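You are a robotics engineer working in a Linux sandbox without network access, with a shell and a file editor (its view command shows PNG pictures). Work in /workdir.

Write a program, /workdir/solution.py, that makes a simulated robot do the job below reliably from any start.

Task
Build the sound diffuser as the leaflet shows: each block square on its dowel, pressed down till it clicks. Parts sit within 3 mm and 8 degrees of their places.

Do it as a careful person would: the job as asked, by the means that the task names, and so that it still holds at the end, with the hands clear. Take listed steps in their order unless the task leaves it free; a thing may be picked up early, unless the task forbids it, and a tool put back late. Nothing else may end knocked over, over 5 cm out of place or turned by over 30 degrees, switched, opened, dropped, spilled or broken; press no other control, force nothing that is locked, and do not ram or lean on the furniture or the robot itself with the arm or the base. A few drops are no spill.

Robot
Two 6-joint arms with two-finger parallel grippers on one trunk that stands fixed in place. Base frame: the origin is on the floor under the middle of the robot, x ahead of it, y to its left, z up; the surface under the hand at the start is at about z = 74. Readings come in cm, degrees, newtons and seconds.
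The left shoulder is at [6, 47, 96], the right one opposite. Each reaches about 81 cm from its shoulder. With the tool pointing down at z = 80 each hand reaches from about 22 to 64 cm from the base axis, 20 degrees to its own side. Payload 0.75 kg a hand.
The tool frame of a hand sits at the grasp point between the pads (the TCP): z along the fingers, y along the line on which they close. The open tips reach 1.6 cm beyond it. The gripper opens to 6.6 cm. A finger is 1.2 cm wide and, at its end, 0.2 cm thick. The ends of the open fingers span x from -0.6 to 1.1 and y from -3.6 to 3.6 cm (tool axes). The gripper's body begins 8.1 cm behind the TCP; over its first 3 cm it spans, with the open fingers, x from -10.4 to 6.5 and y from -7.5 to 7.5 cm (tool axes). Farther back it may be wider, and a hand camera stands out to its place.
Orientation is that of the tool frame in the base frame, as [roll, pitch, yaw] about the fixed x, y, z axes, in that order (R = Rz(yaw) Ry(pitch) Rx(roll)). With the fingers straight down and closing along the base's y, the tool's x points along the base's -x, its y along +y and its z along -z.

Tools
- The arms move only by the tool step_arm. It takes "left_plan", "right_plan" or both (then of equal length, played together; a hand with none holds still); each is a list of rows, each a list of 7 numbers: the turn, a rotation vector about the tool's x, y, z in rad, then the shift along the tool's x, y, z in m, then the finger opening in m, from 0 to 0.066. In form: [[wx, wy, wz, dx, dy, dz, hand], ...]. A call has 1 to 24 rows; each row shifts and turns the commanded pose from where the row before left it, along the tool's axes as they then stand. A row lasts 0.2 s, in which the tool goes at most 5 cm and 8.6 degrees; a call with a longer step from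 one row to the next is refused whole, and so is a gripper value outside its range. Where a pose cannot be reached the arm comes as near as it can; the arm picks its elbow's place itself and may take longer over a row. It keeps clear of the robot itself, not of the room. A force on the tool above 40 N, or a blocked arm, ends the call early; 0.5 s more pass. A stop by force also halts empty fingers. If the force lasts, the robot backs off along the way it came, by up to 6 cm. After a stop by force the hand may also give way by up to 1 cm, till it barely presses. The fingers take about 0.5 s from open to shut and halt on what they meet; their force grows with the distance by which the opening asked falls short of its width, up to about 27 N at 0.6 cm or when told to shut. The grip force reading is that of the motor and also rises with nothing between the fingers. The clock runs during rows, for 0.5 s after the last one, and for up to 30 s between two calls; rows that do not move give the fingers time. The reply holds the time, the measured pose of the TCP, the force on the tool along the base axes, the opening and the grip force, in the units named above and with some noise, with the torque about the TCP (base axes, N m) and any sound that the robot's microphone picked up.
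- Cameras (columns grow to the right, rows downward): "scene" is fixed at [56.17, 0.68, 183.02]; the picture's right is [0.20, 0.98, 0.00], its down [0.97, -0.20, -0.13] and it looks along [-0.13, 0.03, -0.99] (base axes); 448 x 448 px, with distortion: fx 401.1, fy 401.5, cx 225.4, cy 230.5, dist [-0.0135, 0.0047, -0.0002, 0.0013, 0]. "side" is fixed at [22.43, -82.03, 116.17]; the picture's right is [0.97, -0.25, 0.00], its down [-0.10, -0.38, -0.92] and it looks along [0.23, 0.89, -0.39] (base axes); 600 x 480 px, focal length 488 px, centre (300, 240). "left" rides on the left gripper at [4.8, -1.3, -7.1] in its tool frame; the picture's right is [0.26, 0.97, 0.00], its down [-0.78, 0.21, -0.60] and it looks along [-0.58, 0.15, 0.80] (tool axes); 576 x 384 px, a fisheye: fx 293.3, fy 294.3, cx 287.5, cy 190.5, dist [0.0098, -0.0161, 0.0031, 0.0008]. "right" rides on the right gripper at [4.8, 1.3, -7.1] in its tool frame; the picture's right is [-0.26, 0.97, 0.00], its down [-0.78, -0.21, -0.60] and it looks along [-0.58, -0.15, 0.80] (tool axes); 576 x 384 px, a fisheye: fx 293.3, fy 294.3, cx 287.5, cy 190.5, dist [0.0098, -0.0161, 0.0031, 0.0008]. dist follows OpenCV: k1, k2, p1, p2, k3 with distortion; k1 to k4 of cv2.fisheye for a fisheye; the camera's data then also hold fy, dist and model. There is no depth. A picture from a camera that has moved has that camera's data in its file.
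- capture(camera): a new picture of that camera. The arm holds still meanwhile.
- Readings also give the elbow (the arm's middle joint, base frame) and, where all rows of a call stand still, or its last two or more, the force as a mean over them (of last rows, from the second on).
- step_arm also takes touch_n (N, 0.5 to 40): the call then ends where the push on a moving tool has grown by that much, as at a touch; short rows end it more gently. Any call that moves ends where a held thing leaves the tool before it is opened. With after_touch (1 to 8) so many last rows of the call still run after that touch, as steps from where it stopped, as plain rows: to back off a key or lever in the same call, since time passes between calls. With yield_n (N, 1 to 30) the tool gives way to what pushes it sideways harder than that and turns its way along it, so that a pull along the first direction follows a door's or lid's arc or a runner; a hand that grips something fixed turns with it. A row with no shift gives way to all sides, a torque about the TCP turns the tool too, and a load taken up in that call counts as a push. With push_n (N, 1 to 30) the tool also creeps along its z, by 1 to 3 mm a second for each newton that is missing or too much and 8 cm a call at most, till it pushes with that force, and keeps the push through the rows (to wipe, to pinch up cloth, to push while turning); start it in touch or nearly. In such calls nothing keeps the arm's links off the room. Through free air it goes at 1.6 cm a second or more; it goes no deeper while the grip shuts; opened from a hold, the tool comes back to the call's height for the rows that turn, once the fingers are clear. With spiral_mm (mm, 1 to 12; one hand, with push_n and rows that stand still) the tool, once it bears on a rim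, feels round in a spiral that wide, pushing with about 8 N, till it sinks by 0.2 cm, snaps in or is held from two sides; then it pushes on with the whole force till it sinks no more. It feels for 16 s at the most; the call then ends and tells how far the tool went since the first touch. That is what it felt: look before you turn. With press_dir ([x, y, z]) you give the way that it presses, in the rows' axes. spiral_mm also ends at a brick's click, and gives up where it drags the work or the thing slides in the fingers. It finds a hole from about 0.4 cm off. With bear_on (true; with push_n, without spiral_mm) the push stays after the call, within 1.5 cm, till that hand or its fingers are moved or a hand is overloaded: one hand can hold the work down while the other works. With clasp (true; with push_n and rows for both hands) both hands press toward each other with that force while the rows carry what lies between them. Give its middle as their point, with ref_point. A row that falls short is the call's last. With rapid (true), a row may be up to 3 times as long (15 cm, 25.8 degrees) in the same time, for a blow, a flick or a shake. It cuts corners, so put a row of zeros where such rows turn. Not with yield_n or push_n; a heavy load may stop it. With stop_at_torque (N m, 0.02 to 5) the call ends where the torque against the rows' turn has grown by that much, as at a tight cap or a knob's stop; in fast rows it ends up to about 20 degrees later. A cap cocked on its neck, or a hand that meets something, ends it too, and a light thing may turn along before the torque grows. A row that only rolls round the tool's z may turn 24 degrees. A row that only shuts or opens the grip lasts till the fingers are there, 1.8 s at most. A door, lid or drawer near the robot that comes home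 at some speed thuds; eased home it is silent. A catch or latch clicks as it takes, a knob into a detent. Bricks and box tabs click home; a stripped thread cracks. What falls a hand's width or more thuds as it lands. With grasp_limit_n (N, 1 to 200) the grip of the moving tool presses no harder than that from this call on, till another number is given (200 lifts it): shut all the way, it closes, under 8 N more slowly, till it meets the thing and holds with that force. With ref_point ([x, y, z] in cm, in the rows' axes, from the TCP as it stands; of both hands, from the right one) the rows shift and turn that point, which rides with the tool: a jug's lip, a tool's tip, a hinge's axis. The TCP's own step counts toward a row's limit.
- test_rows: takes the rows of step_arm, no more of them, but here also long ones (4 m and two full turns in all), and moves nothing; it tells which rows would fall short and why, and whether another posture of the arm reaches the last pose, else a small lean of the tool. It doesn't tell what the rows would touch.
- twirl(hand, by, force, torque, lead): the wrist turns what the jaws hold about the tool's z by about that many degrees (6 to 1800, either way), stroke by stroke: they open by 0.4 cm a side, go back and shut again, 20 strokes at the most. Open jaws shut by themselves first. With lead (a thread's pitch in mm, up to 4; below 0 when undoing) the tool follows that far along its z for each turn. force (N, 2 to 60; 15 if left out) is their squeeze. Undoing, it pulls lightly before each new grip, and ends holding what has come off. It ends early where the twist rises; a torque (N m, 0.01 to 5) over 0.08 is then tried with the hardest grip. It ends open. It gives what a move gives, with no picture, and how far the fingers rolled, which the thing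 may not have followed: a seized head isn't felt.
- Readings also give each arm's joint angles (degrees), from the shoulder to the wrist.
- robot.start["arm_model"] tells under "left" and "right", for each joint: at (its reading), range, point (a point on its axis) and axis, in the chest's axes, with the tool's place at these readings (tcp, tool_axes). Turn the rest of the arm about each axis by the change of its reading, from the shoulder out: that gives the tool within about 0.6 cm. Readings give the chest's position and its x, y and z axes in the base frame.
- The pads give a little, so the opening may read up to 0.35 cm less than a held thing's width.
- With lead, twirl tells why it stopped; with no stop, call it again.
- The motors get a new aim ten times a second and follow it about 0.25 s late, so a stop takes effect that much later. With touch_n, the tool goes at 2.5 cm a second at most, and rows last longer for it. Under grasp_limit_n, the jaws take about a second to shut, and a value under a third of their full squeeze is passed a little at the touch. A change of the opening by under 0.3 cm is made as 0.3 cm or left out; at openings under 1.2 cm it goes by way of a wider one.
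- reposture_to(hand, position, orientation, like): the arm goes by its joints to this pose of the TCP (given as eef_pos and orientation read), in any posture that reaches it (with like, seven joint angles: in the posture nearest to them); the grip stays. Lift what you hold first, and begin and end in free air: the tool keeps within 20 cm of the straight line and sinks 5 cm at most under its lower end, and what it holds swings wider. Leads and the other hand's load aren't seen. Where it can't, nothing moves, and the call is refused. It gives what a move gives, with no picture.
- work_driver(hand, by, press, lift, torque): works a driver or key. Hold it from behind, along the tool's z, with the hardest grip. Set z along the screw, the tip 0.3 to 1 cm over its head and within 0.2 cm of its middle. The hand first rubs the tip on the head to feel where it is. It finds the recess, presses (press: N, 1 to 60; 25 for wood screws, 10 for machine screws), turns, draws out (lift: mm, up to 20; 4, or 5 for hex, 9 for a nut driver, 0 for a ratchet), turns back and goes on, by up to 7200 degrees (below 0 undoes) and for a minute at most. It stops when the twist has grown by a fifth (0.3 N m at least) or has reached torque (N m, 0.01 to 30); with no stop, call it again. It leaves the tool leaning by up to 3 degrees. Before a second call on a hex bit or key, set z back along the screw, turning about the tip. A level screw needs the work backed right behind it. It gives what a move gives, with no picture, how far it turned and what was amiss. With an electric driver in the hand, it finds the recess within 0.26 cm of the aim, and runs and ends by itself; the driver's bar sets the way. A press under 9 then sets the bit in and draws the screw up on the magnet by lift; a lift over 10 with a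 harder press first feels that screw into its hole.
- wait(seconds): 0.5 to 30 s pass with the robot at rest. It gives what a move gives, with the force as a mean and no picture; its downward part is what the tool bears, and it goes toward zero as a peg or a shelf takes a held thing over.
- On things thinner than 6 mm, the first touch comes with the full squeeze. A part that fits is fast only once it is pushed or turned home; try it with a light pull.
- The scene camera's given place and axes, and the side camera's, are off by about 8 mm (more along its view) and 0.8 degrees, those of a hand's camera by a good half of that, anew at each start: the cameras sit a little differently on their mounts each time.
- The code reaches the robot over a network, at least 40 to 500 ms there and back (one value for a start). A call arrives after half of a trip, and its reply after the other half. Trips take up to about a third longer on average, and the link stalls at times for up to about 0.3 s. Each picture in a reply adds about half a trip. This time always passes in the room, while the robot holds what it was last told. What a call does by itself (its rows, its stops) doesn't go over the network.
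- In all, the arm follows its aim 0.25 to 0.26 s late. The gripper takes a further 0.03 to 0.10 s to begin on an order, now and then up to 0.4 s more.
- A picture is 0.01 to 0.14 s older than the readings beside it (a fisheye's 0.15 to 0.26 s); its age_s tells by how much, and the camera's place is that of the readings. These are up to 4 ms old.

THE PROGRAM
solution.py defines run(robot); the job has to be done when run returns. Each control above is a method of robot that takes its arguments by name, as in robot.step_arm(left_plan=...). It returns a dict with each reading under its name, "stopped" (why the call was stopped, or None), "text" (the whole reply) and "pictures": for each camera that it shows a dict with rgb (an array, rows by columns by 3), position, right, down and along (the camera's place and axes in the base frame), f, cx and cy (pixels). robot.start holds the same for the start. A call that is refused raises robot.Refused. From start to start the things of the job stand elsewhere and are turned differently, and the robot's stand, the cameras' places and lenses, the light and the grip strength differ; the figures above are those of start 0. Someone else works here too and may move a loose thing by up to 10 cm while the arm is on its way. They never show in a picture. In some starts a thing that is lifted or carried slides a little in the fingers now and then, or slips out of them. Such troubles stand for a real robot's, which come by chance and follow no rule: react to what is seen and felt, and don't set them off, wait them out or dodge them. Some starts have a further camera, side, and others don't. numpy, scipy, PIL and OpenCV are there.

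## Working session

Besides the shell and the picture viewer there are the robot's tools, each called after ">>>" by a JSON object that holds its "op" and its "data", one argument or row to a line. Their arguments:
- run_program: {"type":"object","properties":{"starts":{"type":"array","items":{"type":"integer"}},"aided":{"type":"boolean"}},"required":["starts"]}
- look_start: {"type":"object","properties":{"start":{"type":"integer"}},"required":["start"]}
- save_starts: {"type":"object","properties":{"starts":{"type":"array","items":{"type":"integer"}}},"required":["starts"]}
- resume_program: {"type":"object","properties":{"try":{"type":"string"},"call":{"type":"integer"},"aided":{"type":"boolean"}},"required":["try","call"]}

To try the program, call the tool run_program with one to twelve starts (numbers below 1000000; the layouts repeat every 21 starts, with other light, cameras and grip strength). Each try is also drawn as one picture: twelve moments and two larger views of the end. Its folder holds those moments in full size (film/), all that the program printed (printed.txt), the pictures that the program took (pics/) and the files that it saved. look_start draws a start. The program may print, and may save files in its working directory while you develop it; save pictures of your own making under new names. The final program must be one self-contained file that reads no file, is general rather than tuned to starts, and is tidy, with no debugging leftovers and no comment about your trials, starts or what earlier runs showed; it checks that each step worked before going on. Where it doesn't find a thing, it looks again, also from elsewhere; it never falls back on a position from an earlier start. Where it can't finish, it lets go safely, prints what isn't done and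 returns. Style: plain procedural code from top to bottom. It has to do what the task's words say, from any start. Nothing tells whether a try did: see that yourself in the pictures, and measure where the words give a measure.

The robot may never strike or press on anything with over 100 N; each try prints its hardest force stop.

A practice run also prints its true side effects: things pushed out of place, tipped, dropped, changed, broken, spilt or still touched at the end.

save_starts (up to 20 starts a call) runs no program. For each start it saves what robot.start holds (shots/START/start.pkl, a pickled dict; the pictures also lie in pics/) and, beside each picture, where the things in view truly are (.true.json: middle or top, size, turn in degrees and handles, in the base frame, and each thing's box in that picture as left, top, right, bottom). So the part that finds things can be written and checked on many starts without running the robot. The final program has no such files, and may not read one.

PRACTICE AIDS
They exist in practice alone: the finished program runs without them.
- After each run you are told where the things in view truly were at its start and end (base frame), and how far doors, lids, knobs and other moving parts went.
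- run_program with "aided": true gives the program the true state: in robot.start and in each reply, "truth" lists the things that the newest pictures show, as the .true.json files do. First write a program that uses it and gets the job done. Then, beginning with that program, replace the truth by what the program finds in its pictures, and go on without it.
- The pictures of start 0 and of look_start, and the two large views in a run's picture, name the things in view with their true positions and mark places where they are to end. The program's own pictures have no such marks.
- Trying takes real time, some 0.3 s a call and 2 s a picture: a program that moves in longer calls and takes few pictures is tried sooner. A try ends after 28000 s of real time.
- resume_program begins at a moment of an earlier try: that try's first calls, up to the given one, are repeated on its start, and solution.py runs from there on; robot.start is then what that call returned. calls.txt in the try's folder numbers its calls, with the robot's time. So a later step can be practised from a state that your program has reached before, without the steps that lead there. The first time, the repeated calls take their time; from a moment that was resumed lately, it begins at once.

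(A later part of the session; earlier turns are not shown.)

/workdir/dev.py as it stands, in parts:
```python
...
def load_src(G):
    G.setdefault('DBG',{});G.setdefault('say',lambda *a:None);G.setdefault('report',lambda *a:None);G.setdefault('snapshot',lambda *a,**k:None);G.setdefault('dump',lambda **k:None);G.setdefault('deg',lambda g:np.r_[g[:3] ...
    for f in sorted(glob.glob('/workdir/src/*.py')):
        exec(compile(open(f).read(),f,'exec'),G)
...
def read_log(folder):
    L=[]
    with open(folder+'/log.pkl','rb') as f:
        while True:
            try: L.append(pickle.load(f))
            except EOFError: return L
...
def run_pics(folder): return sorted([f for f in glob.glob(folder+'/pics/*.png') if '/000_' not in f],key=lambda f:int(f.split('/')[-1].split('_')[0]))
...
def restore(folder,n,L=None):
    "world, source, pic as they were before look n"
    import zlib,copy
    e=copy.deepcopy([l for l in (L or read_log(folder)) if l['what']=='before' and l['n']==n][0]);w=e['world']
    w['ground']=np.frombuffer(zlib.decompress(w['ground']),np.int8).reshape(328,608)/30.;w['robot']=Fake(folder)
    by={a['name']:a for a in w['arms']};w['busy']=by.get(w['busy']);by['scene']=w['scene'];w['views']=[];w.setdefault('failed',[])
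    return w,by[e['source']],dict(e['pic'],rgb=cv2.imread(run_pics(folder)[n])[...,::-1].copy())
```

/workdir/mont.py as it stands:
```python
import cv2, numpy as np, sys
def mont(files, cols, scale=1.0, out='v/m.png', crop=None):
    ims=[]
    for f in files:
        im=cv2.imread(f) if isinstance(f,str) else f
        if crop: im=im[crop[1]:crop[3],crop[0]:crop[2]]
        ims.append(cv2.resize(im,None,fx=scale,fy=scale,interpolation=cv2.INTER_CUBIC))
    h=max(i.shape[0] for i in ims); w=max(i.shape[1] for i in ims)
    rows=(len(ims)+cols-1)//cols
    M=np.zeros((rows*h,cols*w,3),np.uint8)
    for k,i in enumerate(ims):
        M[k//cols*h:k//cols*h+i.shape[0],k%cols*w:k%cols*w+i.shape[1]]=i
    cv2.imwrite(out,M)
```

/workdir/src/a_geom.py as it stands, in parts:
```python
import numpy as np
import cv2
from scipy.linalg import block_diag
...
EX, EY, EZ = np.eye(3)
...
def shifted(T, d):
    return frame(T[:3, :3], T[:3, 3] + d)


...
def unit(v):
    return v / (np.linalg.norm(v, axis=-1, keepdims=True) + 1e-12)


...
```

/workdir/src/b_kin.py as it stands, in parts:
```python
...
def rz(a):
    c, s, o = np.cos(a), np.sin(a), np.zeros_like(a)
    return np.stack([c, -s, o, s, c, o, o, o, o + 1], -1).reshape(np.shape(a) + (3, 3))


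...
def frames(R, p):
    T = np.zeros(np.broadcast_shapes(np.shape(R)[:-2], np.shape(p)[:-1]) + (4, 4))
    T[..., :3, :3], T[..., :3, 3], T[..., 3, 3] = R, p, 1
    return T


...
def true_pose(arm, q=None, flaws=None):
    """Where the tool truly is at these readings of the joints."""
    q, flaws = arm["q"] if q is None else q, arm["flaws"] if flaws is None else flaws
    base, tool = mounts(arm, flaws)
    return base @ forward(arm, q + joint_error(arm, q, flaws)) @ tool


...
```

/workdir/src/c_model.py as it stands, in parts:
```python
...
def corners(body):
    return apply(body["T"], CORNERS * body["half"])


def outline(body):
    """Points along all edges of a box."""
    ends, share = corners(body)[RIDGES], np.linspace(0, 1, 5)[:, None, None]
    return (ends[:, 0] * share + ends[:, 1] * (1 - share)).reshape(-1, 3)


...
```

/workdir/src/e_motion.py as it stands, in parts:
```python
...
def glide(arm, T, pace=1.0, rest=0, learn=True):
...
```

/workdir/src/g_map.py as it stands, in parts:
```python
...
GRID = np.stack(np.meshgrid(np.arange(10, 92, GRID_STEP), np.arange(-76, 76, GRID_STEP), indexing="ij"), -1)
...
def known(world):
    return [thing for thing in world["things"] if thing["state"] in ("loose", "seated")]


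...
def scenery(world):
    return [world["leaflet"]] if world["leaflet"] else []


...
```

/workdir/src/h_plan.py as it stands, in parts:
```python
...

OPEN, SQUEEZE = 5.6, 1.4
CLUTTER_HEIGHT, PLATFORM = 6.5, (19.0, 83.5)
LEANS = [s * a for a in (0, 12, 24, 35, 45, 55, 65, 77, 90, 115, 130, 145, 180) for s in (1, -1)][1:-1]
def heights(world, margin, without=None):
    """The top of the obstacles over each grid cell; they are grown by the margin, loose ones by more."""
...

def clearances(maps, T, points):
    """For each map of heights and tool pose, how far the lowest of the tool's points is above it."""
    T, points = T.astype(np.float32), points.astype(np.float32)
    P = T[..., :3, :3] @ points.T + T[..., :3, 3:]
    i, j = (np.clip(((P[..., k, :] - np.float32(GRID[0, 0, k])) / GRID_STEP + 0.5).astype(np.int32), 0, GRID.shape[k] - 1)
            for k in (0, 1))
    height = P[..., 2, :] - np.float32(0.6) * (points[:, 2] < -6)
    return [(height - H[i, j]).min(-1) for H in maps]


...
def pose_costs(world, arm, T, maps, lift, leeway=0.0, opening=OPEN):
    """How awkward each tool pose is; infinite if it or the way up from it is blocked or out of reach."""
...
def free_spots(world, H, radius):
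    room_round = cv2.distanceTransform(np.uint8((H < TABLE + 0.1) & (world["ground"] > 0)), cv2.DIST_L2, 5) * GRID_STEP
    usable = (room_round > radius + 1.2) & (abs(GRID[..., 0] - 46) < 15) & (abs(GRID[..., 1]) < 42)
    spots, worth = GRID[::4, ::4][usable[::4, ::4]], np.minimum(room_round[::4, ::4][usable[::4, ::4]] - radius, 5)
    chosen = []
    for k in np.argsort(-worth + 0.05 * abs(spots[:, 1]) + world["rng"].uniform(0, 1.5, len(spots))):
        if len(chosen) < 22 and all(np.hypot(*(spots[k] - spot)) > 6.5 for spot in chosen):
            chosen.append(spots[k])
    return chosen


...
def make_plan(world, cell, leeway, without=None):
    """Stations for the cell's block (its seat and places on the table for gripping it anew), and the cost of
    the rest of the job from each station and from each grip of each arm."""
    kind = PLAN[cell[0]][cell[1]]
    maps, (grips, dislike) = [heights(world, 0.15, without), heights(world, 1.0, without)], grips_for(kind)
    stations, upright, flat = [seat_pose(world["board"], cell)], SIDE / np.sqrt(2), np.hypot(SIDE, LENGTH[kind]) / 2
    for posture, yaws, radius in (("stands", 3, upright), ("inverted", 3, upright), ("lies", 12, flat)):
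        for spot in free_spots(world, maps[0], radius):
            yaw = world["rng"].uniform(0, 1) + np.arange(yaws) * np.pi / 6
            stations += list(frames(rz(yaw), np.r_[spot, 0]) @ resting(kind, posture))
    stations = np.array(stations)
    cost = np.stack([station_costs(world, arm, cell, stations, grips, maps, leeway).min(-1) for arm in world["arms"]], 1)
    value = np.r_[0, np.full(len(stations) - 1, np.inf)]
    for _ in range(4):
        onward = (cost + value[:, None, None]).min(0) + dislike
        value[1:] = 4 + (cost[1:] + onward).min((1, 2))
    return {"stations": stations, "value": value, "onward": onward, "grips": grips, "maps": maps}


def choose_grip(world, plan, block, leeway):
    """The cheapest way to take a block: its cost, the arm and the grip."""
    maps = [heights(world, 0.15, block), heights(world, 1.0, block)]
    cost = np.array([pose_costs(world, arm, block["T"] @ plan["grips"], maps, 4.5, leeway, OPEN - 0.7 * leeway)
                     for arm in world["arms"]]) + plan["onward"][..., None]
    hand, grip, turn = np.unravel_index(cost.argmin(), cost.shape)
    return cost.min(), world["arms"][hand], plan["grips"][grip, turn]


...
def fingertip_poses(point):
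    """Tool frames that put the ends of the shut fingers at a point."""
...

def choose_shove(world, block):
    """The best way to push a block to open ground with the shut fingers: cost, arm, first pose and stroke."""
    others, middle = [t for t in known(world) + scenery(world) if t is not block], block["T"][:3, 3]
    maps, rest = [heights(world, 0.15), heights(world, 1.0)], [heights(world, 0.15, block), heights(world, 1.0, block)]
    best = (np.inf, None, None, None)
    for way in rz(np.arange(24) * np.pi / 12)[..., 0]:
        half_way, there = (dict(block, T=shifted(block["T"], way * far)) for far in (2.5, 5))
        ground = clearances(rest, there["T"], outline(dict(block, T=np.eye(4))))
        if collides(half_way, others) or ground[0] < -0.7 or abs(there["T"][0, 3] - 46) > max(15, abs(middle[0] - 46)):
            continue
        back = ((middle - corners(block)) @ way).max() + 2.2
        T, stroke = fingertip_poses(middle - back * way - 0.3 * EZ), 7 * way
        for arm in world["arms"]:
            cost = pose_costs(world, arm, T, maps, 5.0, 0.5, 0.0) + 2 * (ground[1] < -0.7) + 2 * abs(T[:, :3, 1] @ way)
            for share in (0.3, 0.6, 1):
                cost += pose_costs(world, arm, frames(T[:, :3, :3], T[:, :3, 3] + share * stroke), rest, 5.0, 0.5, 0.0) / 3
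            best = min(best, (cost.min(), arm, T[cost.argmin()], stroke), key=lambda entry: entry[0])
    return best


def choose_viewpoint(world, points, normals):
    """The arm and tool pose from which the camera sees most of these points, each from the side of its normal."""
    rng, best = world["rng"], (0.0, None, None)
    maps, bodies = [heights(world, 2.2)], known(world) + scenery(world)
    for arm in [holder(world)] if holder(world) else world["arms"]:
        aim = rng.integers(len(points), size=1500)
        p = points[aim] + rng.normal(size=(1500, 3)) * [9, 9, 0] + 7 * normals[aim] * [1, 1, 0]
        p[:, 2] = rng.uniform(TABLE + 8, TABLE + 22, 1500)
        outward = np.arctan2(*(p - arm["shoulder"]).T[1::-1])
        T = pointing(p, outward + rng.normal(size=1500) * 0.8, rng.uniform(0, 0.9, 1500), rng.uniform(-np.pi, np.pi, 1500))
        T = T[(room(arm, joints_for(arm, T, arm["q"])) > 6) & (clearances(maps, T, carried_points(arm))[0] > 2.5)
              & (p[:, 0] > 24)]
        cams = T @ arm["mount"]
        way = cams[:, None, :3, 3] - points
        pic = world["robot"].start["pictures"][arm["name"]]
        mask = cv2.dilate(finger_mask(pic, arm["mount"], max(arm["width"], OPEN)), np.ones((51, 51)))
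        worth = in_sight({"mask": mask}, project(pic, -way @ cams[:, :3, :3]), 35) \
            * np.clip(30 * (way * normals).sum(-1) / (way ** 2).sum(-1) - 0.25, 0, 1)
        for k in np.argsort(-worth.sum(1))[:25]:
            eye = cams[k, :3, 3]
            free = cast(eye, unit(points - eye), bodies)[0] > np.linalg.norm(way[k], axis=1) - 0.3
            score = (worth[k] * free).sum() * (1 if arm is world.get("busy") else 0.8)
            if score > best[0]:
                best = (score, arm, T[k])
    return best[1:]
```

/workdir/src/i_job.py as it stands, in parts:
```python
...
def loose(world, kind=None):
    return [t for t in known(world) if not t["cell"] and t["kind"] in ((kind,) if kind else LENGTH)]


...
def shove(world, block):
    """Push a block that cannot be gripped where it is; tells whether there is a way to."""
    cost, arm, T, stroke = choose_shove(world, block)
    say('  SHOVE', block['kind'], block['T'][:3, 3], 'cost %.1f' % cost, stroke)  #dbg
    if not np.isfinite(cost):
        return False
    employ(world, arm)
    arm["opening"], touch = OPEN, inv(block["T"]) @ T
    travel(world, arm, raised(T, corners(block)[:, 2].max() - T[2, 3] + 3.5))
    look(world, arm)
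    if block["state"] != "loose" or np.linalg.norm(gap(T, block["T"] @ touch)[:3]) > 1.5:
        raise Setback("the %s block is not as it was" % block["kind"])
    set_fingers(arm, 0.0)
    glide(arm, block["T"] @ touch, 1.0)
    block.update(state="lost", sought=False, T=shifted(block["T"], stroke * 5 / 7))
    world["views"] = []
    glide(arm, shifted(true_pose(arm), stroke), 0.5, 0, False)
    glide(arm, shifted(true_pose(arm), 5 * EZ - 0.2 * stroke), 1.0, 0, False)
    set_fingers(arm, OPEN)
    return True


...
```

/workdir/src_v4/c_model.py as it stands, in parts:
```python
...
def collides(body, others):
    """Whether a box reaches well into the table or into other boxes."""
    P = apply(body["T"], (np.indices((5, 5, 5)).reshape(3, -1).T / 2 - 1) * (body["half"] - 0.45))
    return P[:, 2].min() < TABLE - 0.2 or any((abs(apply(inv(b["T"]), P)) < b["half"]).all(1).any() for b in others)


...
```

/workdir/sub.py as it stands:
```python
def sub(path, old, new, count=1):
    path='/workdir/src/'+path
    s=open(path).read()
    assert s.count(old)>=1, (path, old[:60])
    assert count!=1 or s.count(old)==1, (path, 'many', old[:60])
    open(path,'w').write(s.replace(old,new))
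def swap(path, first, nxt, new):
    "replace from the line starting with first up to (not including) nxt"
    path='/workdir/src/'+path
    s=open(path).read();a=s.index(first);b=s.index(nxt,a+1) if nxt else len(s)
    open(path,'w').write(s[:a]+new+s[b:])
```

```bash
cd /workdir && for s in 203 208; do echo "=== $s"; grep -n -B5 -A14 -E "SETBACK" runs/019_start$s/out.txt | grep -v "held " | cut -c1-260 | head -24; done; for s in 200 211; do echo "=== $s"; grep -n -B4 -A10 -E "no click" runs/019_start$s/out.txt | grep -v "held \|travel" | cut -c1-200 | head -16; done
```

```text
=== 203
688-      [171] left known 15 right 4 vague [] wrong [] sup 115/126
689-    hold change [ 1.4  0.2  0.4  0.4 -0.5 -0.3] True ((92.0, 92.0), 2986.0, 2.0) width 3.91
690-    station 0 [43.46  3.3  80.2 ] cost 1.1 seat [ inf 1.14 1.14  inf]
691-      travel left [43.47  3.49 95.29] k 2 len 51 risk 0.3 fault 0.00 goal [ 37.12  30.91  76.87  46.56  55.35 -82.29]
693:SETBACK the left arm was stopped 939.7
694-        try brown [(0.96, 166, ([59.42,  8.94, 76.  ]), False)]
695-      [172] scene known 16 right 13 vague [] wrong [] sup 153/163
696-  holes [(([59.42,  8.94, 76.  ]), 0.0)]
697-      travel left [44.37 12.07 82.83] k 2 len 32 risk 0.0 fault 0.00 goal [ 54.88  31.64 102.73 -66.93  34.97  67.21]
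698-      [173] left known 16 right 3 vague [0, 12] wrong [] sup 136/180
699-  FETCH (2, 0) brown [59.48  8.91 76.  ] [ 0.86 -0.51 -0.  ] cost 6.8 left grip [-0.87  0.   -3.72] [0.91 0.   0.42] [ 0.42  0.   -0.91] onward 0.4 clock 948.7
700-      travel left [56.28 10.82 81.2 ] k 2 len 25 risk 0.3 fault 0.00 goal [36.63 47.02 68.25 -3.22 37.72  7.99]
701-      [174] left known 16 right 4 vague [0] wrong [] sup 175/191
702-    hover miss [ 1.6 -3.  10.  -0.8 -0.8  0.1] moved [-0.6  0.5 -0.  -0.  -0.  -0.3] True
703-    grip miss [-0.3 -0.4  1.2 -0.3 -0.   0. ] [-0.2  1.6  2. ]
705-      [175] left known 15 right 3 vague [0] wrong [] sup 83/98
706-    hold change [-0.5  0.1  0.4  0.1 -0.1  0.7] True ((85.0, 83.0), 2042.0, 32.0) width 3.94
707-    station 145 [38. 19. 76.] cost 6.2 seat [inf inf inf inf]
=== 208
643-    hold change [ 0.6  0.1  0.6  0.1 -0.2  0.3] True ((70.0, 67.0), 4019.0, 0.0) width 3.92
644-    station 0 [45.76 18.51 80.2 ] cost 1.2 seat [1.17  inf  inf 1.17]
645-      travel left [45.39 18.49 95.04] k 2 len 37 risk 0.3 fault 0.00 goal [ 49.44  12.12 108.34 -55.63  40.23  86.58]
646-      ['heard: thud']
648:SETBACK the left arm was stopped 974.6
649-      [166] scene known 15 right 10 vague [] wrong [] sup 102/109
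650-  SEEK ['brown']
651-      travel left [ 26.  50. 105.] k 2 len 53 risk 0.0 fault 0.00 goal [ -8.29 -30.82 121.22   0.41  88.34  -9.33]
652-        try brown [(0.91, 153, ([53.43, 38.22, 76.  ]), False)]
653-      [167] scene known 16 right 13 vague [] wrong [] sup 159/168
654-  holes [(([53.43, 38.22, 76.  ]), 0.0)]
655-      travel left [43.72 26.06 82.65] k 2 len 47 risk 0.0 fault 0.00 goal [ 28.32  19.2  114.71   6.15  28.06  -7.08]
656-      [168] left known 16 right 8 vague [0] wrong [] sup 314/393
657-  holes [(([53.52, 38.24, 76.  ]), 0.0)]
658-      travel left [47.8  35.01 84.1 ] k 2 len 25 risk 0.0 fault 0.00 goal [ 28.01  22.24 108.83 -36.71  44.26 100.21]
659-      [169] left known 16 right 1 vague [] wrong [] sup 75/75
660-  FETCH (2, 0) brown [53.53 38.22 76.  ] [0.74 0.67 0.  ] cost 4.1 left grip [-0.58  0.    3.46] [ 0.91  0.   -0.42] [-0.42  0.   -0.91] onward 0.3 clock 990.9
661-      travel left [56.08 40.55 81.2 ] k 2 len 22 risk 0.1 fault 0.00 goal [ 1.51 53.36 55.8  16.81 88.05 39.84]
662-      [170] left known 16 right 1 vague [] wrong [] sup 78/89
=== 200
158-      [33] right known 15 right 5 vague [] wrong [] sup 196/229
159-    hold change [-0.1  0.  -0.   0.1 -0.7 -0. ] True ((53.0, 48.0), 877.0, 713.0) width 3.9
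160:    no click [-0.07  0.35  0.6 ]
161-      [34] right known 16 right 6 vague [] wrong [] sup 307/345
162-      [35] scene known 16 right 14 vague [] wrong [] sup 326/344
164-      [36] right known 16 right 7 vague [] wrong [] sup 266/307
165-    press 12 z 79.38 [-2.6 -4.1 14.7] 0
166-      ['heard: snap']
167-    press 20 z 79.31 [ 2.4  4.1 19.4] 1
168-      [37] scene known 16 right 13 vague [12] wrong [] sup 328/346
169-  FETCH (3, 0) cream [ 50.72 -19.82  75.25] [0. 0. 1.] cost 7.0 right grip [0.35 0.   0.8 ] [ 0.  0. -1.] [-1.  0. -0.] onward 3.0 clock 223.9
=== 211
244-    press 20 z 78.71 [-0.2  1.  19.3] 0
246-      [67] left known 15 right 10 vague [] wrong [] sup 341/378
247-    hold change [-0.1  0.  -0.2  0.1 -0.6 -0.1] True ((88.0, 87.0), 2333.0, 0.0) width 3.88
248:    no click [ 0.76 -0.14  2.33]
249-      [68] left known 16 right 11 vague [] wrong [] sup 517/557
250-      [69] scene known 16 right 12 vague [] wrong [] sup 211/217
252-      [70] left known 16 right 9 vague [] wrong [] sup 390/415
253-      ['heard: snap']
254-    press 12 z 81.91 [ 3.4 -5.5 15.4] 1
255-      [71] scene known 16 right 11 vague [] wrong [] sup 190/196
256-  FETCH (0, 3) orange [ 61.71 -21.16  76.  ] [0.4  0.92 0.  ] cost 6.0 right grip [-0.87  0.   -0.02] [0.91 0.   0.42] [ 0.42  0.   -0.91] onward 0.0 clock 353.8
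--
779-    press 20 z 84.15 [-0.2 -1.7 21. ] 0
781-      [201] right known 15 right 4 vague [] wrong [] sup 138/161
782-    hold change [-0.1  0.1 -0.1 -0.1  0.2  0.1] True ((92.0, 87.0), 3353.0, 13.0) width 3.91
783:    no click [1.11 0.67 1.32]
```

```bash
cd /workdir && cat runs/019_start200/calls.txt | head -8 | cut -c1-200; cat runs/019_start200/printed.txt; grep -h "heard" runs/019_*/out.txt | sort | uniq -c; grep -h "level" runs/019_*/out.txt | awk '{print $2, $(NF-1), $NF}' | sort | uniq -c
```

```text
1 2.9 s step_arm
2 6.5 s step_arm
3 6.8 s capture
4 13.6 s step_arm
5 13.9 s capture
6 16.4 s step_arm
7 16.7 s capture
8 20.1 s step_arm
home 15 setbacks None clock 1191.3 looks 183
      1       STOP ['clock: 974.6', "left joints allow a turn about the tool's z of: [260.0, -90.0]", 'heard: thud', 'stopped in row 17 (left hand): the held thing left the tool; the commanded pose is now the measured one']
    180       ['heard: snap']
      1       ['heard: thud']
     19 1.3 False 0
      4 1.3 False 1
    161 1.3 True 0
      2 1.3 True 1
      2 1.3 True 2
     24 10.0 True 0
      3 2.5 False 0
    131 2.5 True 0
      3 2.5 True 1
     96 5.0 True 0
     57 7.5 True 0
```

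```bash
cd /workdir && rm -rf src_v5 && cp -r src src_v5 && for f in src/*.py; do awk -v f=$f 'length($0)>120 && $0 !~ /#dbg$/ {print f":"NR": "length($0)}' $f; done | wc -l; python3 -c "import pyflakes" 2>&1; python3 -c "import pycodestyle" 2>&1; python3 -c "import black" 2>&1; cat sub.py; cat t23.py | head -70
```

```text
24
Traceback (most recent call last):
  File "<string>", line 1, in <module>
    import pyflakes
ModuleNotFoundError: No module named 'pyflakes'
Traceback (most recent call last):
  File "<string>", line 1, in <module>
    import pycodestyle
ModuleNotFoundError: No module named 'pycodestyle'
Traceback (most recent call last):
  File "<string>", line 1, in <module>
    import black
ModuleNotFoundError: No module named 'black'
def sub(path, old, new, count=1):
    path='/workdir/src/'+path
    s=open(path).read()
    assert s.count(old)>=1, (path, old[:60])
    assert count!=1 or s.count(old)==1, (path, 'many', old[:60])
    open(path,'w').write(s.replace(old,new))
def swap(path, first, nxt, new):
    "replace from the line starting with first up to (not including) nxt"
    path='/workdir/src/'+path
    s=open(path).read();a=s.index(first);b=s.index(nxt,a+1) if nxt else len(s)
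    open(path,'w').write(s[:a]+new+s[b:])
# planner-only simulation on all layouts
from dev import *
import sys,time
load_src(globals())
def layout(i):
    if i<20: return shot(i)
    L=read_log('runs/011_start41');return [l for l in L if 'start' in l][0]['start'],all_truth(L)
class R: pass
import os;V=os.environ.get("V")
for i in map(int,sys.argv[1:]):
    s,T=layout(i);r=R();r.start=s;w=make_world(r);B=truth_bodies(T,globals());t0=time.time()
    if len(B)!=16: print('only',len(B))
    for b in B:
        c=[t for t in w['things'] if t['kind']==b['kind'] and t['state']=='lost']
        if c: put(w,c[0],b['T'],0);c[0]['hole']=2
    for a in w['arms']: a['park']=pointing([26,50*np.sign(a['shoulder'][1]),105])
    pic=s['pictures']['scene'];v=make_view(pic,w['scene']['T'],np.eye(4),table_tone(pic,w['scene']['T']));w['leaflet']=find_leaflet([v])
    w['ground'][:]=-3;w['ground'][(GRID[...,0]>26)&(GRID[...,1]>-42)&(GRID[...,1]<52)]=3
    for b in B: cv2.fillConvexPoly(w['ground'],footprint(b,2.5),3)
    msg='';steps=0
    while next_cell(w) and steps<60:
        steps+=1;cell=next_cell(w);kind=PLAN[cell[0]][cell[1]];blocks=[t for t in known(w) if t['kind']==kind and not t['cell']];askew=False
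        if not blocks: msg+=' NOBLOCK';break
        for lee in (0.,1.):
            plan=make_plan(w,cell,lee)
            (cost,arm,grip),b=min(((choose_grip(w,plan,b,lee),b) for b in blocks),key=lambda e:e[0][0])
            if np.isfinite(cost): break
        else:
            for b in blocks:
                cost,arm,grip,_=choose_rough_grip(w,b);askew=True
                if np.isfinite(cost): break
            else: msg+=' STUCK %s %s onward %.1f'%(cell,[(b['T'][:3,3],b['T'][:3,2]) for b in blocks],plan['onward'].min());break
            msg+=' <haul %s %.1f cant %.0f>'%(b['T'][:2,3],cost,np.degrees(np.arcsin((b['T']@grip)[2,1])))
        b.update(state='held',hold=inv(grip),askew=askew);arm['held']=b
        try: T_,seat=choose_station(w,arm,cell)
        except Setback: msg+=' NOPLACE';break
        arm['held']=None
        if seat: put_on_board(w,b,cell,T_);msg+=' %s%s%.0f'%(kind[0],'!'*int(lee),np.degrees(np.arccos(-(T_@grip)[2,2])))
        else: put(w,b,T_,0);msg+=' .'+'!'*int(lee)+('%s%s%.0f'%(T_[:2,3].round(),T_[:3,2].round(1),cost) if V else '')
    print(i,'leaflet',w['leaflet']['foot'][:2,3],'steps',steps,'%.0fs'%(time.time()-t0),msg,flush=True)
```

```bash
cd /workdir && for f in src/*.py; do awk -v f=$f 'length($0)>120 && $0 !~ /#dbg$/ {print f":"NR": "length($0)}' $f; done | tr '\n' ' '; cat t45.py; cat drops.py
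```

```text
src/d_vision.py:234: 123 src/d_vision.py:312: 124 src/f_find.py:118: 122 src/f_find.py:138: 124 src/f_find.py:143: 123 src/f_find.py:145: 121 src/f_find.py:193: 123 src/f_find.py:239: 126 src/g_map.py:3: 121 src/g_map.py:24: 148 src/g_map.py:121: 123 src/h_plan.py:36: 122 src/h_plan.py:68: 130 src/h_plan.py:73: 121 src/h_plan.py:122: 122 src/h_plan.py:189: 121 src/h_plan.py:263: 123 src/h_plan.py:277: 123 src/i_job.py:9: 128 src/i_job.py:12: 125 src/i_job.py:83: 122 src/i_job.py:209: 133 src/i_job.py:272: 126 src/i_job.py:328: 129 from dev import *
import sys,time
say=print
load_src(globals())
for s in sys.argv[1:]:
    F=glob.glob('runs/'+s)[0];L=read_log(F);n=max(l['n'] for l in L if l['what']=='before');w,_,_=restore(F,n,L)
    kind=PLAN[next_cell(w)[0]][next_cell(w)[1]]
    for b in loose(w,kind):
        t0=time.time();c,a,g,o=choose_rough_grip(w,b);print(s,b['T'][:3,3],'rough %.1f'%c,a and (a['name'],(b['T']@g)[:3,3],(b['T']@g)[:3,2],g[:3,3],g[:3,1],o),'%.1fs'%(time.time()-t0))
        t0=time.time();c,a,T,st=choose_shove(w,b);print('   shove %.1f'%c,a and (a['name'],T[:3,3],T[:3,2],st),'%.1fs'%(time.time()-t0),'leaflet',w['leaflet']['foot'][:2,3])
# practice only: let the held block go at random moments to exercise the recovery
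_send=send
DROP={'rng':None,'n':0}
def send(arm,poses,**options):
    if DROP['rng'] is None: DROP['rng']=np.random.default_rng(int(abs(arm['robot'].start['left_eef_pos'][2])*1000))
    r=DROP['rng']
    lifted=arm['held'] and corners(dict(arm['held'],T=held_pose(arm)))[:,2].min()>TABLE+1.5
    if lifted and arm['opening']<arm['held']['span'] and DROP['n']<DROP_MAX and r.random()<(DROP_P if len(poses)>6 else DROP_P/40):
        k=int(r.integers(1,len(poses)+1));DROP['n']+=1
        _send(arm,poses[:k])
        say('DROP',arm['held']['kind'],'row',k,'of',len(poses),held_pose(arm)[:3,3],DBG.get('clock'))
        o=arm['opening'];set_fingers(arm,o+2.6);set_fingers(arm,o);_send(arm,[arm['aim']])
        raise Setback('injected drop')
    return _send(arm,poses,**options)
DROP_P,DROP_MAX=0.16,7
```

```bash
cd /workdir && cat dev.py; for s in 128 131 132; do echo == $s; grep -n "DROP\|SETBACK" runs/018_start$s/out.txt | tail -24 | head -8 | cut -c1-150; tail -2 runs/018_start$s/calls.txt; done
```

```text
import pickle, json, glob, numpy as np, cv2
from mont import mont
def load_src(G):
    G.setdefault('DBG',{});G.setdefault('say',lambda *a:None);G.setdefault('report',lambda *a:None);G.setdefault('snapshot',lambda *a,**k:None);G.setdefault('dump',lambda **k:None);G.setdefault('deg',lambda g:np.r_[g[:3]*10,np.degrees(g[3:])].round(1))
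    for f in sorted(glob.glob('/workdir/src/*.py')):
        exec(compile(open(f).read(),f,'exec'),G)
def shot(i):
    s=pickle.load(open('/workdir/shots/%d/start.pkl'%i,'rb'))
    T={}
    for c in s['pictures']:
        for t in json.load(open('/workdir/shots/%d/pics/000_%s.true.json'%(i,c)))['things']:
            T[(t['name'],tuple(t['centre']))]=t
    return s,list(T.values())
def truth_pose(t):
    from scipy.spatial.transform import Rotation as R
    T=np.eye(4);T[:3,3]=t['centre']
    if t['tilt']>45:
        T[:3,:3]=R.from_euler('ZY',[t['yaw'],t['tilt']],degrees=True).as_matrix()
    else:
        T[:3,:3]=R.from_euler('z',t['yaw'],degrees=True).as_matrix()
    return T
np.set_printoptions(precision=2,suppress=True,linewidth=160)
def draw(view,scale=2,G=None):
    im=cv2.resize(view['pic']['rgb'][...,::-1],None,fx=scale,fy=scale,interpolation=cv2.INTER_CUBIC)
    c,_=cv2.findContours(view['mask'],cv2.RETR_LIST,cv2.CHAIN_APPROX_NONE)
    for k in c: cv2.polylines(im,[np.int32((k+.5)*scale)],True,(255,120,0),1)
    if 'edges' in view:
        for uv,g,ok in zip(*view['edges']):
            cv2.circle(im,tuple(np.int32(((uv+.5)*scale-.5)*16)),16,(0,255,0) if ok else (0,0,255),-1,cv2.LINE_AA,4)
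    return im
KC=np.array([[60,60,60],[0,140,200],[200,255,255],[0,60,255],[200,200,0],[200,0,160]])
def kinds_img(view): return (view['kinds']@KC).astype(np.uint8)
def truth_bodies(T,G):
    B=[]
    for t in T:
        k=t['name'].split()[0]
        if k=='diffuser':
            R=G['rz'](np.radians(t['yaw']+90.));B.insert(0,G['make_board'](G['frame'](R,np.array(t['centre'])+R@[-1.2,0,0])))
        else:
            P=truth_pose(t)
            if k=='cream' and abs(P[2,3]-75.2)<.11: P[2,3]=75.25
            B.append(G['make_block'](k,P))
    return B
def read_log(folder):
    L=[]
    with open(folder+'/log.pkl','rb') as f:
        while True:
            try: L.append(pickle.load(f))
            except EOFError: return L
def all_truth(L):
    T={}
    for l in L:
        for t in (l.get('truth') or l.get('start',{}).get('truth',[])): T[(t['name'],tuple(np.round(np.array(t['centre'])/2)))]=t
    return list(T.values())
def run_pics(folder): return sorted([f for f in glob.glob(folder+'/pics/*.png') if '/000_' not in f],key=lambda f:int(f.split('/')[-1].split('_')[0]))
def load_pic(f):
    p=json.load(open(f[:-4]+'.json'));p['rgb']=cv2.imread(f)[...,::-1].copy();return p
class Fake:
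    def __init__(s,folder): s.start={'pictures':{c:load_pic(folder+'/pics/000_%s.png'%c) for c in('scene','left','right')}}
def restore(folder,n,L=None):
    "world, source, pic as they were before look n"
    import zlib,copy
    e=copy.deepcopy([l for l in (L or read_log(folder)) if l['what']=='before' and l['n']==n][0]);w=e['world']
    w['ground']=np.frombuffer(zlib.decompress(w['ground']),np.int8).reshape(328,608)/30.;w['robot']=Fake(folder)
    by={a['name']:a for a in w['arms']};w['busy']=by.get(w['busy']);by['scene']=w['scene'];w['views']=[];w.setdefault('failed',[])
    return w,by[e['source']],dict(e['pic'],rgb=cv2.imread(run_pics(folder)[n])[...,::-1].copy())
== 128
170:DROP orange row 11 of 24 [43.77  8.42 87.53] 299.3
171:SETBACK injected drop 303.2
365:DROP orange row 16 of 20 [44.39  9.81 84.04] 606.5
366:SETBACK injected drop 610.5
429:DROP orange row 20 of 21 [46.79  9.5  83.63] 714.8
430:SETBACK injected drop 718.3
460:SETBACK no orange block can be taken 733.6
472:SETBACK no orange block can be taken 738.3
427 774.0 s step_arm
428 774.3 s capture
== 131
144:SETBACK the cream block is not as it was 161.3
151:SETBACK the cream block is not as it was 165.4
332:DROP orange row 15 of 26 [45.4  -7.16 85.82] 424.7
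333:SETBACK injected drop 428.4
380:DROP orange row 2 of 19 [35.4  25.37 79.47] 485.4
381:SETBACK injected drop 488.0
401:DROP orange row 3 of 20 [35.49 25.98 84.45] 513.5
402:SETBACK injected drop 516.0
794 1079.0 s step_arm
795 1079.0 s capture
== 132
531:DROP teal row 20 of 33 [61.47 13.28 91.57] 700.6
533:SETBACK injected drop 703.3
570:DROP teal row 15 of 18 [49.46  2.02 86.21] 761.0
571:SETBACK injected drop 763.8
795:SETBACK no teal block can be taken 1022.3
801:SETBACK no teal block can be taken 1024.5
807:SETBACK no teal block can be taken 1026.2
813:SETBACK no teal block can be taken 1027.9
793 1062.7 s step_arm
794 1062.8 s capture
```

```bash
cd /workdir && cat > mkres.py <<'E'
# mkres.py folder n : write res.py, which makes the program go on from look n of that run; prints the call to resume at
from dev import *
import sys,base64,zlib
F,n=sys.argv[1],int(sys.argv[2])
w,src,pic=restore(F,n);start=w.pop('robot').start
for p in start['pictures'].values(): p['rgb']=np.zeros_like(p['rgb'])
blob=base64.b85encode(zlib.compress(pickle.dumps((w,start)))).decode()
open('res.py','w').write('''
import base64,zlib
BLOB=%r
class Proxy:
    def __init__(s,r,start): s.r=r;s.start=start
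    def __getattr__(s,k): return getattr(s.r,k)
def make_world(robot):
    w,start=pickle.loads(zlib.decompress(base64.b85decode(BLOB)))
    w['robot']=Proxy(robot,start)
    for a in w['arms']:
        a['robot']=w['robot']
    return w
def first_survey(world): return True
'''%blob)
print(run_pics(F)[n],src['name'],len(blob))
E
for s in 128 131 132; do grep -n -B8 "SETBACK no" runs/018_start$s/out.txt | grep -v "try\|rival\|tilted" | head -9 | cut -c1-170; done; python3 t45.py 018_start128 018_start131 018_start132; python3 - <<'E'
import sys;sys.path.insert(0,'/workdir')
from dev import *
ims=[]
for s in (128,131,132):
    f=run_pics('/workdir/runs/018_start%d'%s)[-1];im=cv2.imread(f);ims.append(cv2.resize(im[90:330,100:340],None,fx=2,fy=2,interpolation=cv2.INTER_CUBIC))
cv2.imwrite('/workdir/v/a.png',np.hstack(ims))
E
```

```text
452-  HAUL [46.9  11.82 78.09] [-0.07  0.87  0.48] cost inf left grip [ 0.62 -0.75  0.02] [-0.55  0.52 -0.65] [-0.83 -0.45  0.33]
453-  FETCH (2, 1) orange [46.9  11.82 78.09] [-0.07  0.87  0.48] cost inf left grip [0.35 0.   0.8 ] [ 0.  0. -1.] [-1.  0. -0.] onward inf clock 733.6
454-  FETCH (2, 1) orange [46.9  11.82 78.09] [-0.07  0.87  0.48] cost inf left grip [0.35 0.   0.8 ] [ 0.  0. -1.] [-1.  0. -0.] onward inf clock 733.6
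455-  FETCH (2, 1) orange [46.9  11.82 78.09] [-0.07  0.87  0.48] cost inf left grip [0.35 0.   0.8 ] [ 0.  0. -1.] [-1.  0. -0.] onward 0.0 clock 733.6
456-  FETCH (2, 1) orange [46.9  11.82 78.09] [-0.07  0.87  0.48] cost inf left grip [0.35 0.   0.8 ] [ 0.  0. -1.] [-1.  0. -0.] onward 0.0 clock 733.6
457-  HAUL [46.9  11.82 78.09] [-0.07  0.87  0.48] cost inf left grip [ 0.62 -0.75  0.02] [-0.55  0.52 -0.65] [-0.83 -0.45  0.33]
458-  SHOVE orange [46.9  11.82 78.09] cost inf None
459-  SHOVE orange [46.9  11.82 78.09] cost inf None
460:SETBACK no orange block can be taken 733.6
810-  HAUL [51.57 -4.72 78.86] [0.89 0.   0.45] cost inf left grip [-0.75 -0.62 -1.23] [ 0.52  0.55 -0.65] [-0.45  0.83  0.33]
811-  FETCH (2, 2) teal [51.57 -4.72 78.86] [0.89 0.   0.45] cost inf left grip [0.35 0.   0.8 ] [ 0.  0. -1.] [-1.  0. -0.] onward inf clock 1048.2
812-  FETCH (2, 2) teal [51.57 -4.72 78.86] [0.89 0.   0.45] cost inf left grip [0.35 0.   0.8 ] [ 0.  0. -1.] [-1.  0. -0.] onward inf clock 1048.2
813-  FETCH (2, 2) teal [51.57 -4.72 78.86] [0.89 0.   0.45] cost inf left grip [0.35 0.   0.8 ] [ 0.  0. -1.] [-1.  0. -0.] onward 0.3 clock 1048.2
814-  FETCH (2, 2) teal [51.57 -4.72 78.86] [0.89 0.   0.45] cost inf left grip [0.35 0.   0.8 ] [ 0.  0. -1.] [-1.  0. -0.] onward 0.3 clock 1048.2
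815-  HAUL [51.57 -4.72 78.86] [0.89 0.   0.45] cost inf left grip [-0.75 -0.62 -1.23] [ 0.52  0.55 -0.65] [-0.45  0.83  0.33]
816-  SHOVE teal [51.57 -4.72 78.86] cost inf None
817-  SHOVE teal [51.57 -4.72 78.86] cost inf None
818:SETBACK no teal block can be taken 1048.2
787-    press 14 z 82.65 [ 3.4 -5.5 15.7] 1
788-      WRONG [('teal', (0, 0), ([54.09, 12.41, 78.95]), ([28.,  5.]), 318.0, 27.0)]
789-      [187] left known 16 right 10 vague [] wrong [10] sup 283/355
790-      [188] scene known 16 right 7 vague [] wrong [] sup 91/95
791-  FETCH (3, 1) teal [62.66  3.77 76.  ] [-0.02 -1.   -0.  ] cost inf left grip [0.35 0.   0.8 ] [ 0.  0. -1.] [-1.  0. -0.] onward 0.0 clock 1022.3
792-  FETCH (3, 1) teal [62.66  3.77 76.  ] [-0.02 -1.   -0.  ] cost inf left grip [0.35 0.   0.8 ] [ 0.  0. -1.] [-1.  0. -0.] onward 0.0 clock 1022.3
793-  HAUL [62.66  3.77 76.  ] [-0.02 -1.   -0.  ] cost inf left grip [-0.62  0.75 -1.23] [ 0.55 -0.52 -0.65] [0.83 0.45 0.33]
794-  SHOVE teal [62.66  3.77 76.  ] cost inf None
795:SETBACK no teal block can be taken 1022.3
018_start128 [46.92 11.82 78.08] rough 2.9 ('left', array([46.46, 11.48, 78.86]), array([ 0.61,  0.31, -0.72]), array([-0.48, -0.83,  0.11]), array([-0.  , -0.16, -0.99]), 6.6) 0.1s
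   shove inf None 0.0s leaflet [66.67  6.53]
018_start131 [51.54 -4.74 78.84] rough 7.1 ('right', array([53.14, -4.82, 81.11]), array([ 0.5 , -0.04, -0.86]), array([-1.31,  0.04,  2.46]), array([-0.16, -0.92,  0.37]), 6.6) 0.0s
   shove inf None 0.0s leaflet [67.34 -3.56]
018_start132 [62.74  3.75 76.  ] rough inf None 0.0s
   shove inf None 0.1s leaflet [66.26  5.62]
```

View /workdir/v/a.png

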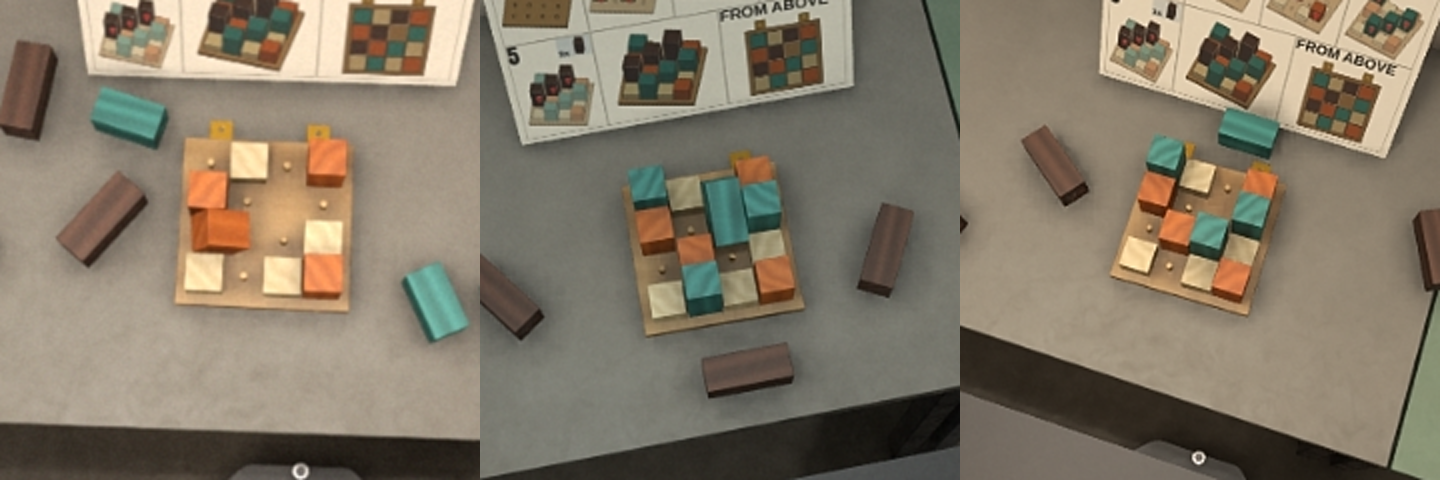

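```bash
cd /workdir && python3 - <<'E'
from sub import *
swap('h_plan.py','def choose_shove','def choose_viewpoint','''def choose_shove(world, block):
    """The best way to push a block toward open ground with the shut fingers: cost, arm, first pose and stroke."""
    others, middle = [t for t in known(world) + scenery(world) if t is not block], block["T"][:3, 3]
    maps, rest = height_maps(world), height_maps(world, block)
    from_board, best = unit((middle - world["board"]["T"][:3, 3]) * [1, 1, 0]), (np.inf, None, None, None)
    for way, far in product(rz(np.arange(24) * np.pi / 12)[..., 0], (5.0, 3.0)):
        half_way, there = (shifted(block["T"], way * far * share) for share in (0.5, 1))
        tight, roomy = clearances(rest, there, outline(dict(block, T=np.eye(4))))
        outward = abs(there[0, 3] - SPOTS_MIDDLE[0]) > max(SPOTS_HALF[0], abs(middle[0] - SPOTS_MIDDLE[0]) + 0.1)
        if collides(dict(block, T=half_way), others) or tight < -0.7 or outward:
            continue
        back, stroke = ((middle - corners(block)) @ way).max() + SHOVE_GAP, (far + SHOVE_GAP) * way
        T = np.concatenate([fingertip_poses(middle - back * way + height * EZ) for height in (-0.3, 1.1)])
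        dislike = 2 * (roomy < -0.7) + 2 * abs(T[:, :3, 1] @ way) + 0.5 * T[:, 2, 3] - far * (0.4 + way @ from_board)
        for arm in world["arms"]:
            cost = pose_costs(world, arm, T, maps, 3.0, 1.0, 0.0) + dislike
            for share in (0.3, 0.6, 1):
                later = frames(T[:, :3, :3], T[:, :3, 3] + share * stroke)
                cost += pose_costs(world, arm, later, rest, 3.0, 1.0, 0.0) / 3
            best = min(best, (cost.min(), arm, T[cost.argmin()], stroke), key=lambda entry: entry[0])
    return best


''')
sub('a_geom.py','import numpy as np\n','from itertools import product\n\nimport numpy as np\n')
sub('h_plan.py','OPEN, SQUEEZE = 5.6, 1.4\n','OPEN, SQUEEZE, SHOVE_GAP = 5.6, 1.4, 2.2\nSPOTS_MIDDLE, SPOTS_HALF = np.array([46, 0]), np.array([15, 42])\n')
sub('h_plan.py','(abs(GRID[..., 0] - 46) < 15) & (abs(GRID[..., 1]) < 42)','(abs(GRID - SPOTS_MIDDLE) < SPOTS_HALF).all(-1)')
sub('h_plan.py','def clearances(','''def height_maps(world, without=None):
    """The obstacles' heights with a tight margin and with a roomy one."""
    return [heights(world, 0.15, without), heights(world, 1.0, without)]


def clearances(''')
sub('h_plan.py','[heights(world, 0.15, without), heights(world, 1.0, without)], grips_for','height_maps(world, without), grips_for')
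sub('h_plan.py','[heights(world, 0.15, block), heights(world, 1.0, block)]','height_maps(world, block)',2)
sub('i_job.py','[heights(world, 0.15, block), heights(world, 1.0, block)]','height_maps(world, block)')
sub('i_job.py','T=shifted(block["T"], stroke * 5 / 7))','T=shifted(block["T"], stroke - SHOVE_GAP * unit(stroke)))')
sub('i_job.py','''    glide(arm, shifted(true_pose(arm), 5 * EZ - 0.2 * stroke), 1.0, 0, False)
''','''    glide(arm, shifted(true_pose(arm), 3 * EZ - unit(stroke)), 1.0, 0, False)
''')
E
python3 t45.py 018_start132; grep -n "def shove" -A22 src/i_job.py
```

```text
018_start132 [62.74  3.75 76.  ] rough inf None 0.0s
   shove inf None 0.1s leaflet [66.26  5.62]
396:def shove(world, block):
397-    """Push a block that cannot be gripped where it is; tells whether there is a way to."""
398-    cost, arm, T, stroke = choose_shove(world, block)
399-    say('  SHOVE', block['kind'], block['T'][:3, 3], 'cost %.1f' % cost, stroke)  #dbg
400-    if not np.isfinite(cost):
401-        return False
402-    employ(world, arm)
403-    arm["opening"], touch = OPEN, inv(block["T"]) @ T
404-    travel(world, arm, raised(T, corners(block)[:, 2].max() - T[2, 3] + 3.5))
405-    look(world, arm)
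406-    if block["state"] != "loose" or np.linalg.norm(gap(T, block["T"] @ touch)[:3]) > 1.5:
407-        raise Setback("the %s block is not as it was" % block["kind"])
408-    set_fingers(arm, 0.0)
409-    glide(arm, block["T"] @ touch, 1.0)
410-    block.update(state="lost", sought=False, T=shifted(block["T"], stroke - SHOVE_GAP * unit(stroke)))
411-    world["views"] = []
412-    glide(arm, shifted(true_pose(arm), stroke), 0.5, 0, False)
413-    glide(arm, shifted(true_pose(arm), 3 * EZ - unit(stroke)), 1.0, 0, False)
414-    set_fingers(arm, OPEN)
415-    return True
416-
417-
418-def take_next(world):
```

```bash
cd /workdir && cat > t47.py <<'E'
from dev import *
say=print
load_src(globals())
F='runs/018_start132';L=read_log(F);n=max(l['n'] for l in L if l['what']=='before');w,_,_=restore(F,n,L)
block=loose(w,'teal')[0];world=w
others, middle = [t for t in known(world) + scenery(world) if t is not block], block["T"][:3, 3]
maps, rest = height_maps(world), height_maps(world, block)
print('now',clearances(rest, block['T'], outline(dict(block, T=np.eye(4)))), w['leaflet']['foot'][:2,:2], w['board']['T'][:3,3])
for way, far in product(rz(np.arange(24) * np.pi / 12)[..., 0], (5.0, 3.0)):
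    half_way, there = (shifted(block["T"], way * far * share) for share in (0.5, 1))
    tight, roomy = clearances(rest, there, outline(dict(block, T=np.eye(4))))
    outward = abs(there[0, 3] - SPOTS_MIDDLE[0]) > max(SPOTS_HALF[0], abs(middle[0] - SPOTS_MIDDLE[0]) + 0.1)
    c=collides(dict(block, T=half_way), others)
    if c or outward: continue
    back, stroke = ((middle - corners(block)) @ way).max() + SHOVE_GAP, (far + SHOVE_GAP) * way
    T = np.concatenate([fingertip_poses(middle - back * way + height * EZ) for height in (-0.3, 1.1)])
    print(way,far,tight,roomy,[[np.isfinite(pose_costs(world, arm, frames(T[:, :3, :3], T[:, :3, 3] + share * stroke), rest, 3.0, 1.0, 0.0)).sum() for share in (0,.3,.6,1)] for arm in w['arms']])
E
python3 t47.py | sed 's/np.int64//g'
```

```text
now [np.float32(-7.6293945e-06), np.float32(-0.75281525)] [[ 1.    0.02]
 [-0.02  1.  ]] [47.85  6.01 74.6 ]
[0. 1. 0.] 5.0 -7.6293945e-06 -0.5363083 [[(0), (0), (1), (0)], [(11), (3), (0), (0)]]
[0. 1. 0.] 3.0 -7.6293945e-06 -0.62290955 [[(0), (0), (0), (0)], [(11), (3), (2), (0)]]
[-0.26  0.97  0.  ] 5.0 -7.6293945e-06 -7.6293945e-06 [[(0), (0), (0), (2)], [(11), (0), (0), (0)]]
[-0.26  0.97  0.  ] 3.0 -7.6293945e-06 -7.6293945e-06 [[(0), (0), (1), (0)], [(11), (3), (0), (0)]]
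[-0.5   0.87  0.  ] 5.0 -7.6293945e-06 -1.2006073 [[(0), (0), (0), (2)], [(2), (1), (0), (0)]]
[-0.5   0.87  0.  ] 3.0 -7.6293945e-06 -7.6293945e-06 [[(0), (0), (1), (0)], [(2), (1), (0), (0)]]
[-0.71  0.71  0.  ] 5.0 -1.2006073 -3.7003174 [[(0), (0), (0), (1)], [(0), (0), (0), (0)]]
[-0.71  0.71  0.  ] 3.0 -7.6293945e-06 -1.2006073 [[(0), (0), (0), (1)], [(0), (0), (0), (0)]]
[-0.87  0.5   0.  ] 5.0 -1.2006073 -8.700188 [[(0), (0), (1), (1)], [(0), (0), (0), (0)]]
[-0.87  0.5   0.  ] 3.0 -7.6293945e-06 -1.2006073 [[(0), (0), (0), (1)], [(0), (0), (0), (0)]]
[-0.97  0.26  0.  ] 5.0 -6.200554 -6.200554 [[(0), (0), (1), (1)], [(0), (0), (0), (0)]]
[-0.97  0.26  0.  ] 3.0 -1.2006073 -1.2006073 [[(0), (0), (1), (1)], [(0), (0), (0), (0)]]
[-1.  0.  0.] 5.0 -6.200554 -6.200554 [[(0), (1), (1), (2)], [(0), (0), (0), (0)]]
[-1.  0.  0.] 3.0 -1.2006073 -1.2006073 [[(0), (0), (1), (1)], [(0), (0), (0), (0)]]
[-0.97 -0.26  0.  ] 5.0 -6.200554 -6.200554 [[(0), (1), (1), (1)], [(0), (0), (0), (0)]]
[-0.97 -0.26  0.  ] 3.0 -1.2006073 -1.2006073 [[(0), (0), (0), (1)], [(0), (0), (0), (0)]]
[-0.87 -0.5   0.  ] 5.0 -6.200554 -6.200554 [[(0), (2), (2), (1)], [(0), (0), (0), (0)]]
[-0.87 -0.5   0.  ] 3.0 -7.6293945e-06 -1.2006073 [[(0), (1), (2), (1)], [(0), (0), (0), (0)]]
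[-0.71 -0.71  0.  ] 5.0 -1.2006073 -6.200554 [[(0), (3), (0), (1)], [(0), (0), (0), (0)]]
[-0.71 -0.71  0.  ] 3.0 -7.6293945e-06 -1.2006073 [[(0), (2), (2), (1)], [(0), (0), (0), (0)]]
[-0.5  -0.87  0.  ] 5.0 -7.6293945e-06 -1.2006073 [[(7), (2), (0), (0)], [(0), (0), (0), (0)]]
[-0.5  -0.87  0.  ] 3.0 -7.6293945e-06 -7.6293945e-06 [[(7), (2), (2), (0)], [(0), (0), (0), (0)]]
[-0.26 -0.97  0.  ] 5.0 -7.6293945e-06 -7.6293945e-06 [[(7), (3), (0), (0)], [(0), (0), (0), (0)]]
[-0.26 -0.97  0.  ] 3.0 -7.6293945e-06 -7.6293945e-06 [[(7), (7), (0), (0)], [(0), (0), (0), (0)]]
[-0. -1.  0.] 5.0 -7.6293945e-06 -0.9693146 [[(21), (4), (0), (1)], [(0), (0), (0), (0)]]
[-0. -1.  0.] 3.0 -7.6293945e-06 -0.8827133 [[(21), (9), (1), (2)], [(0), (0), (0), (0)]]
```

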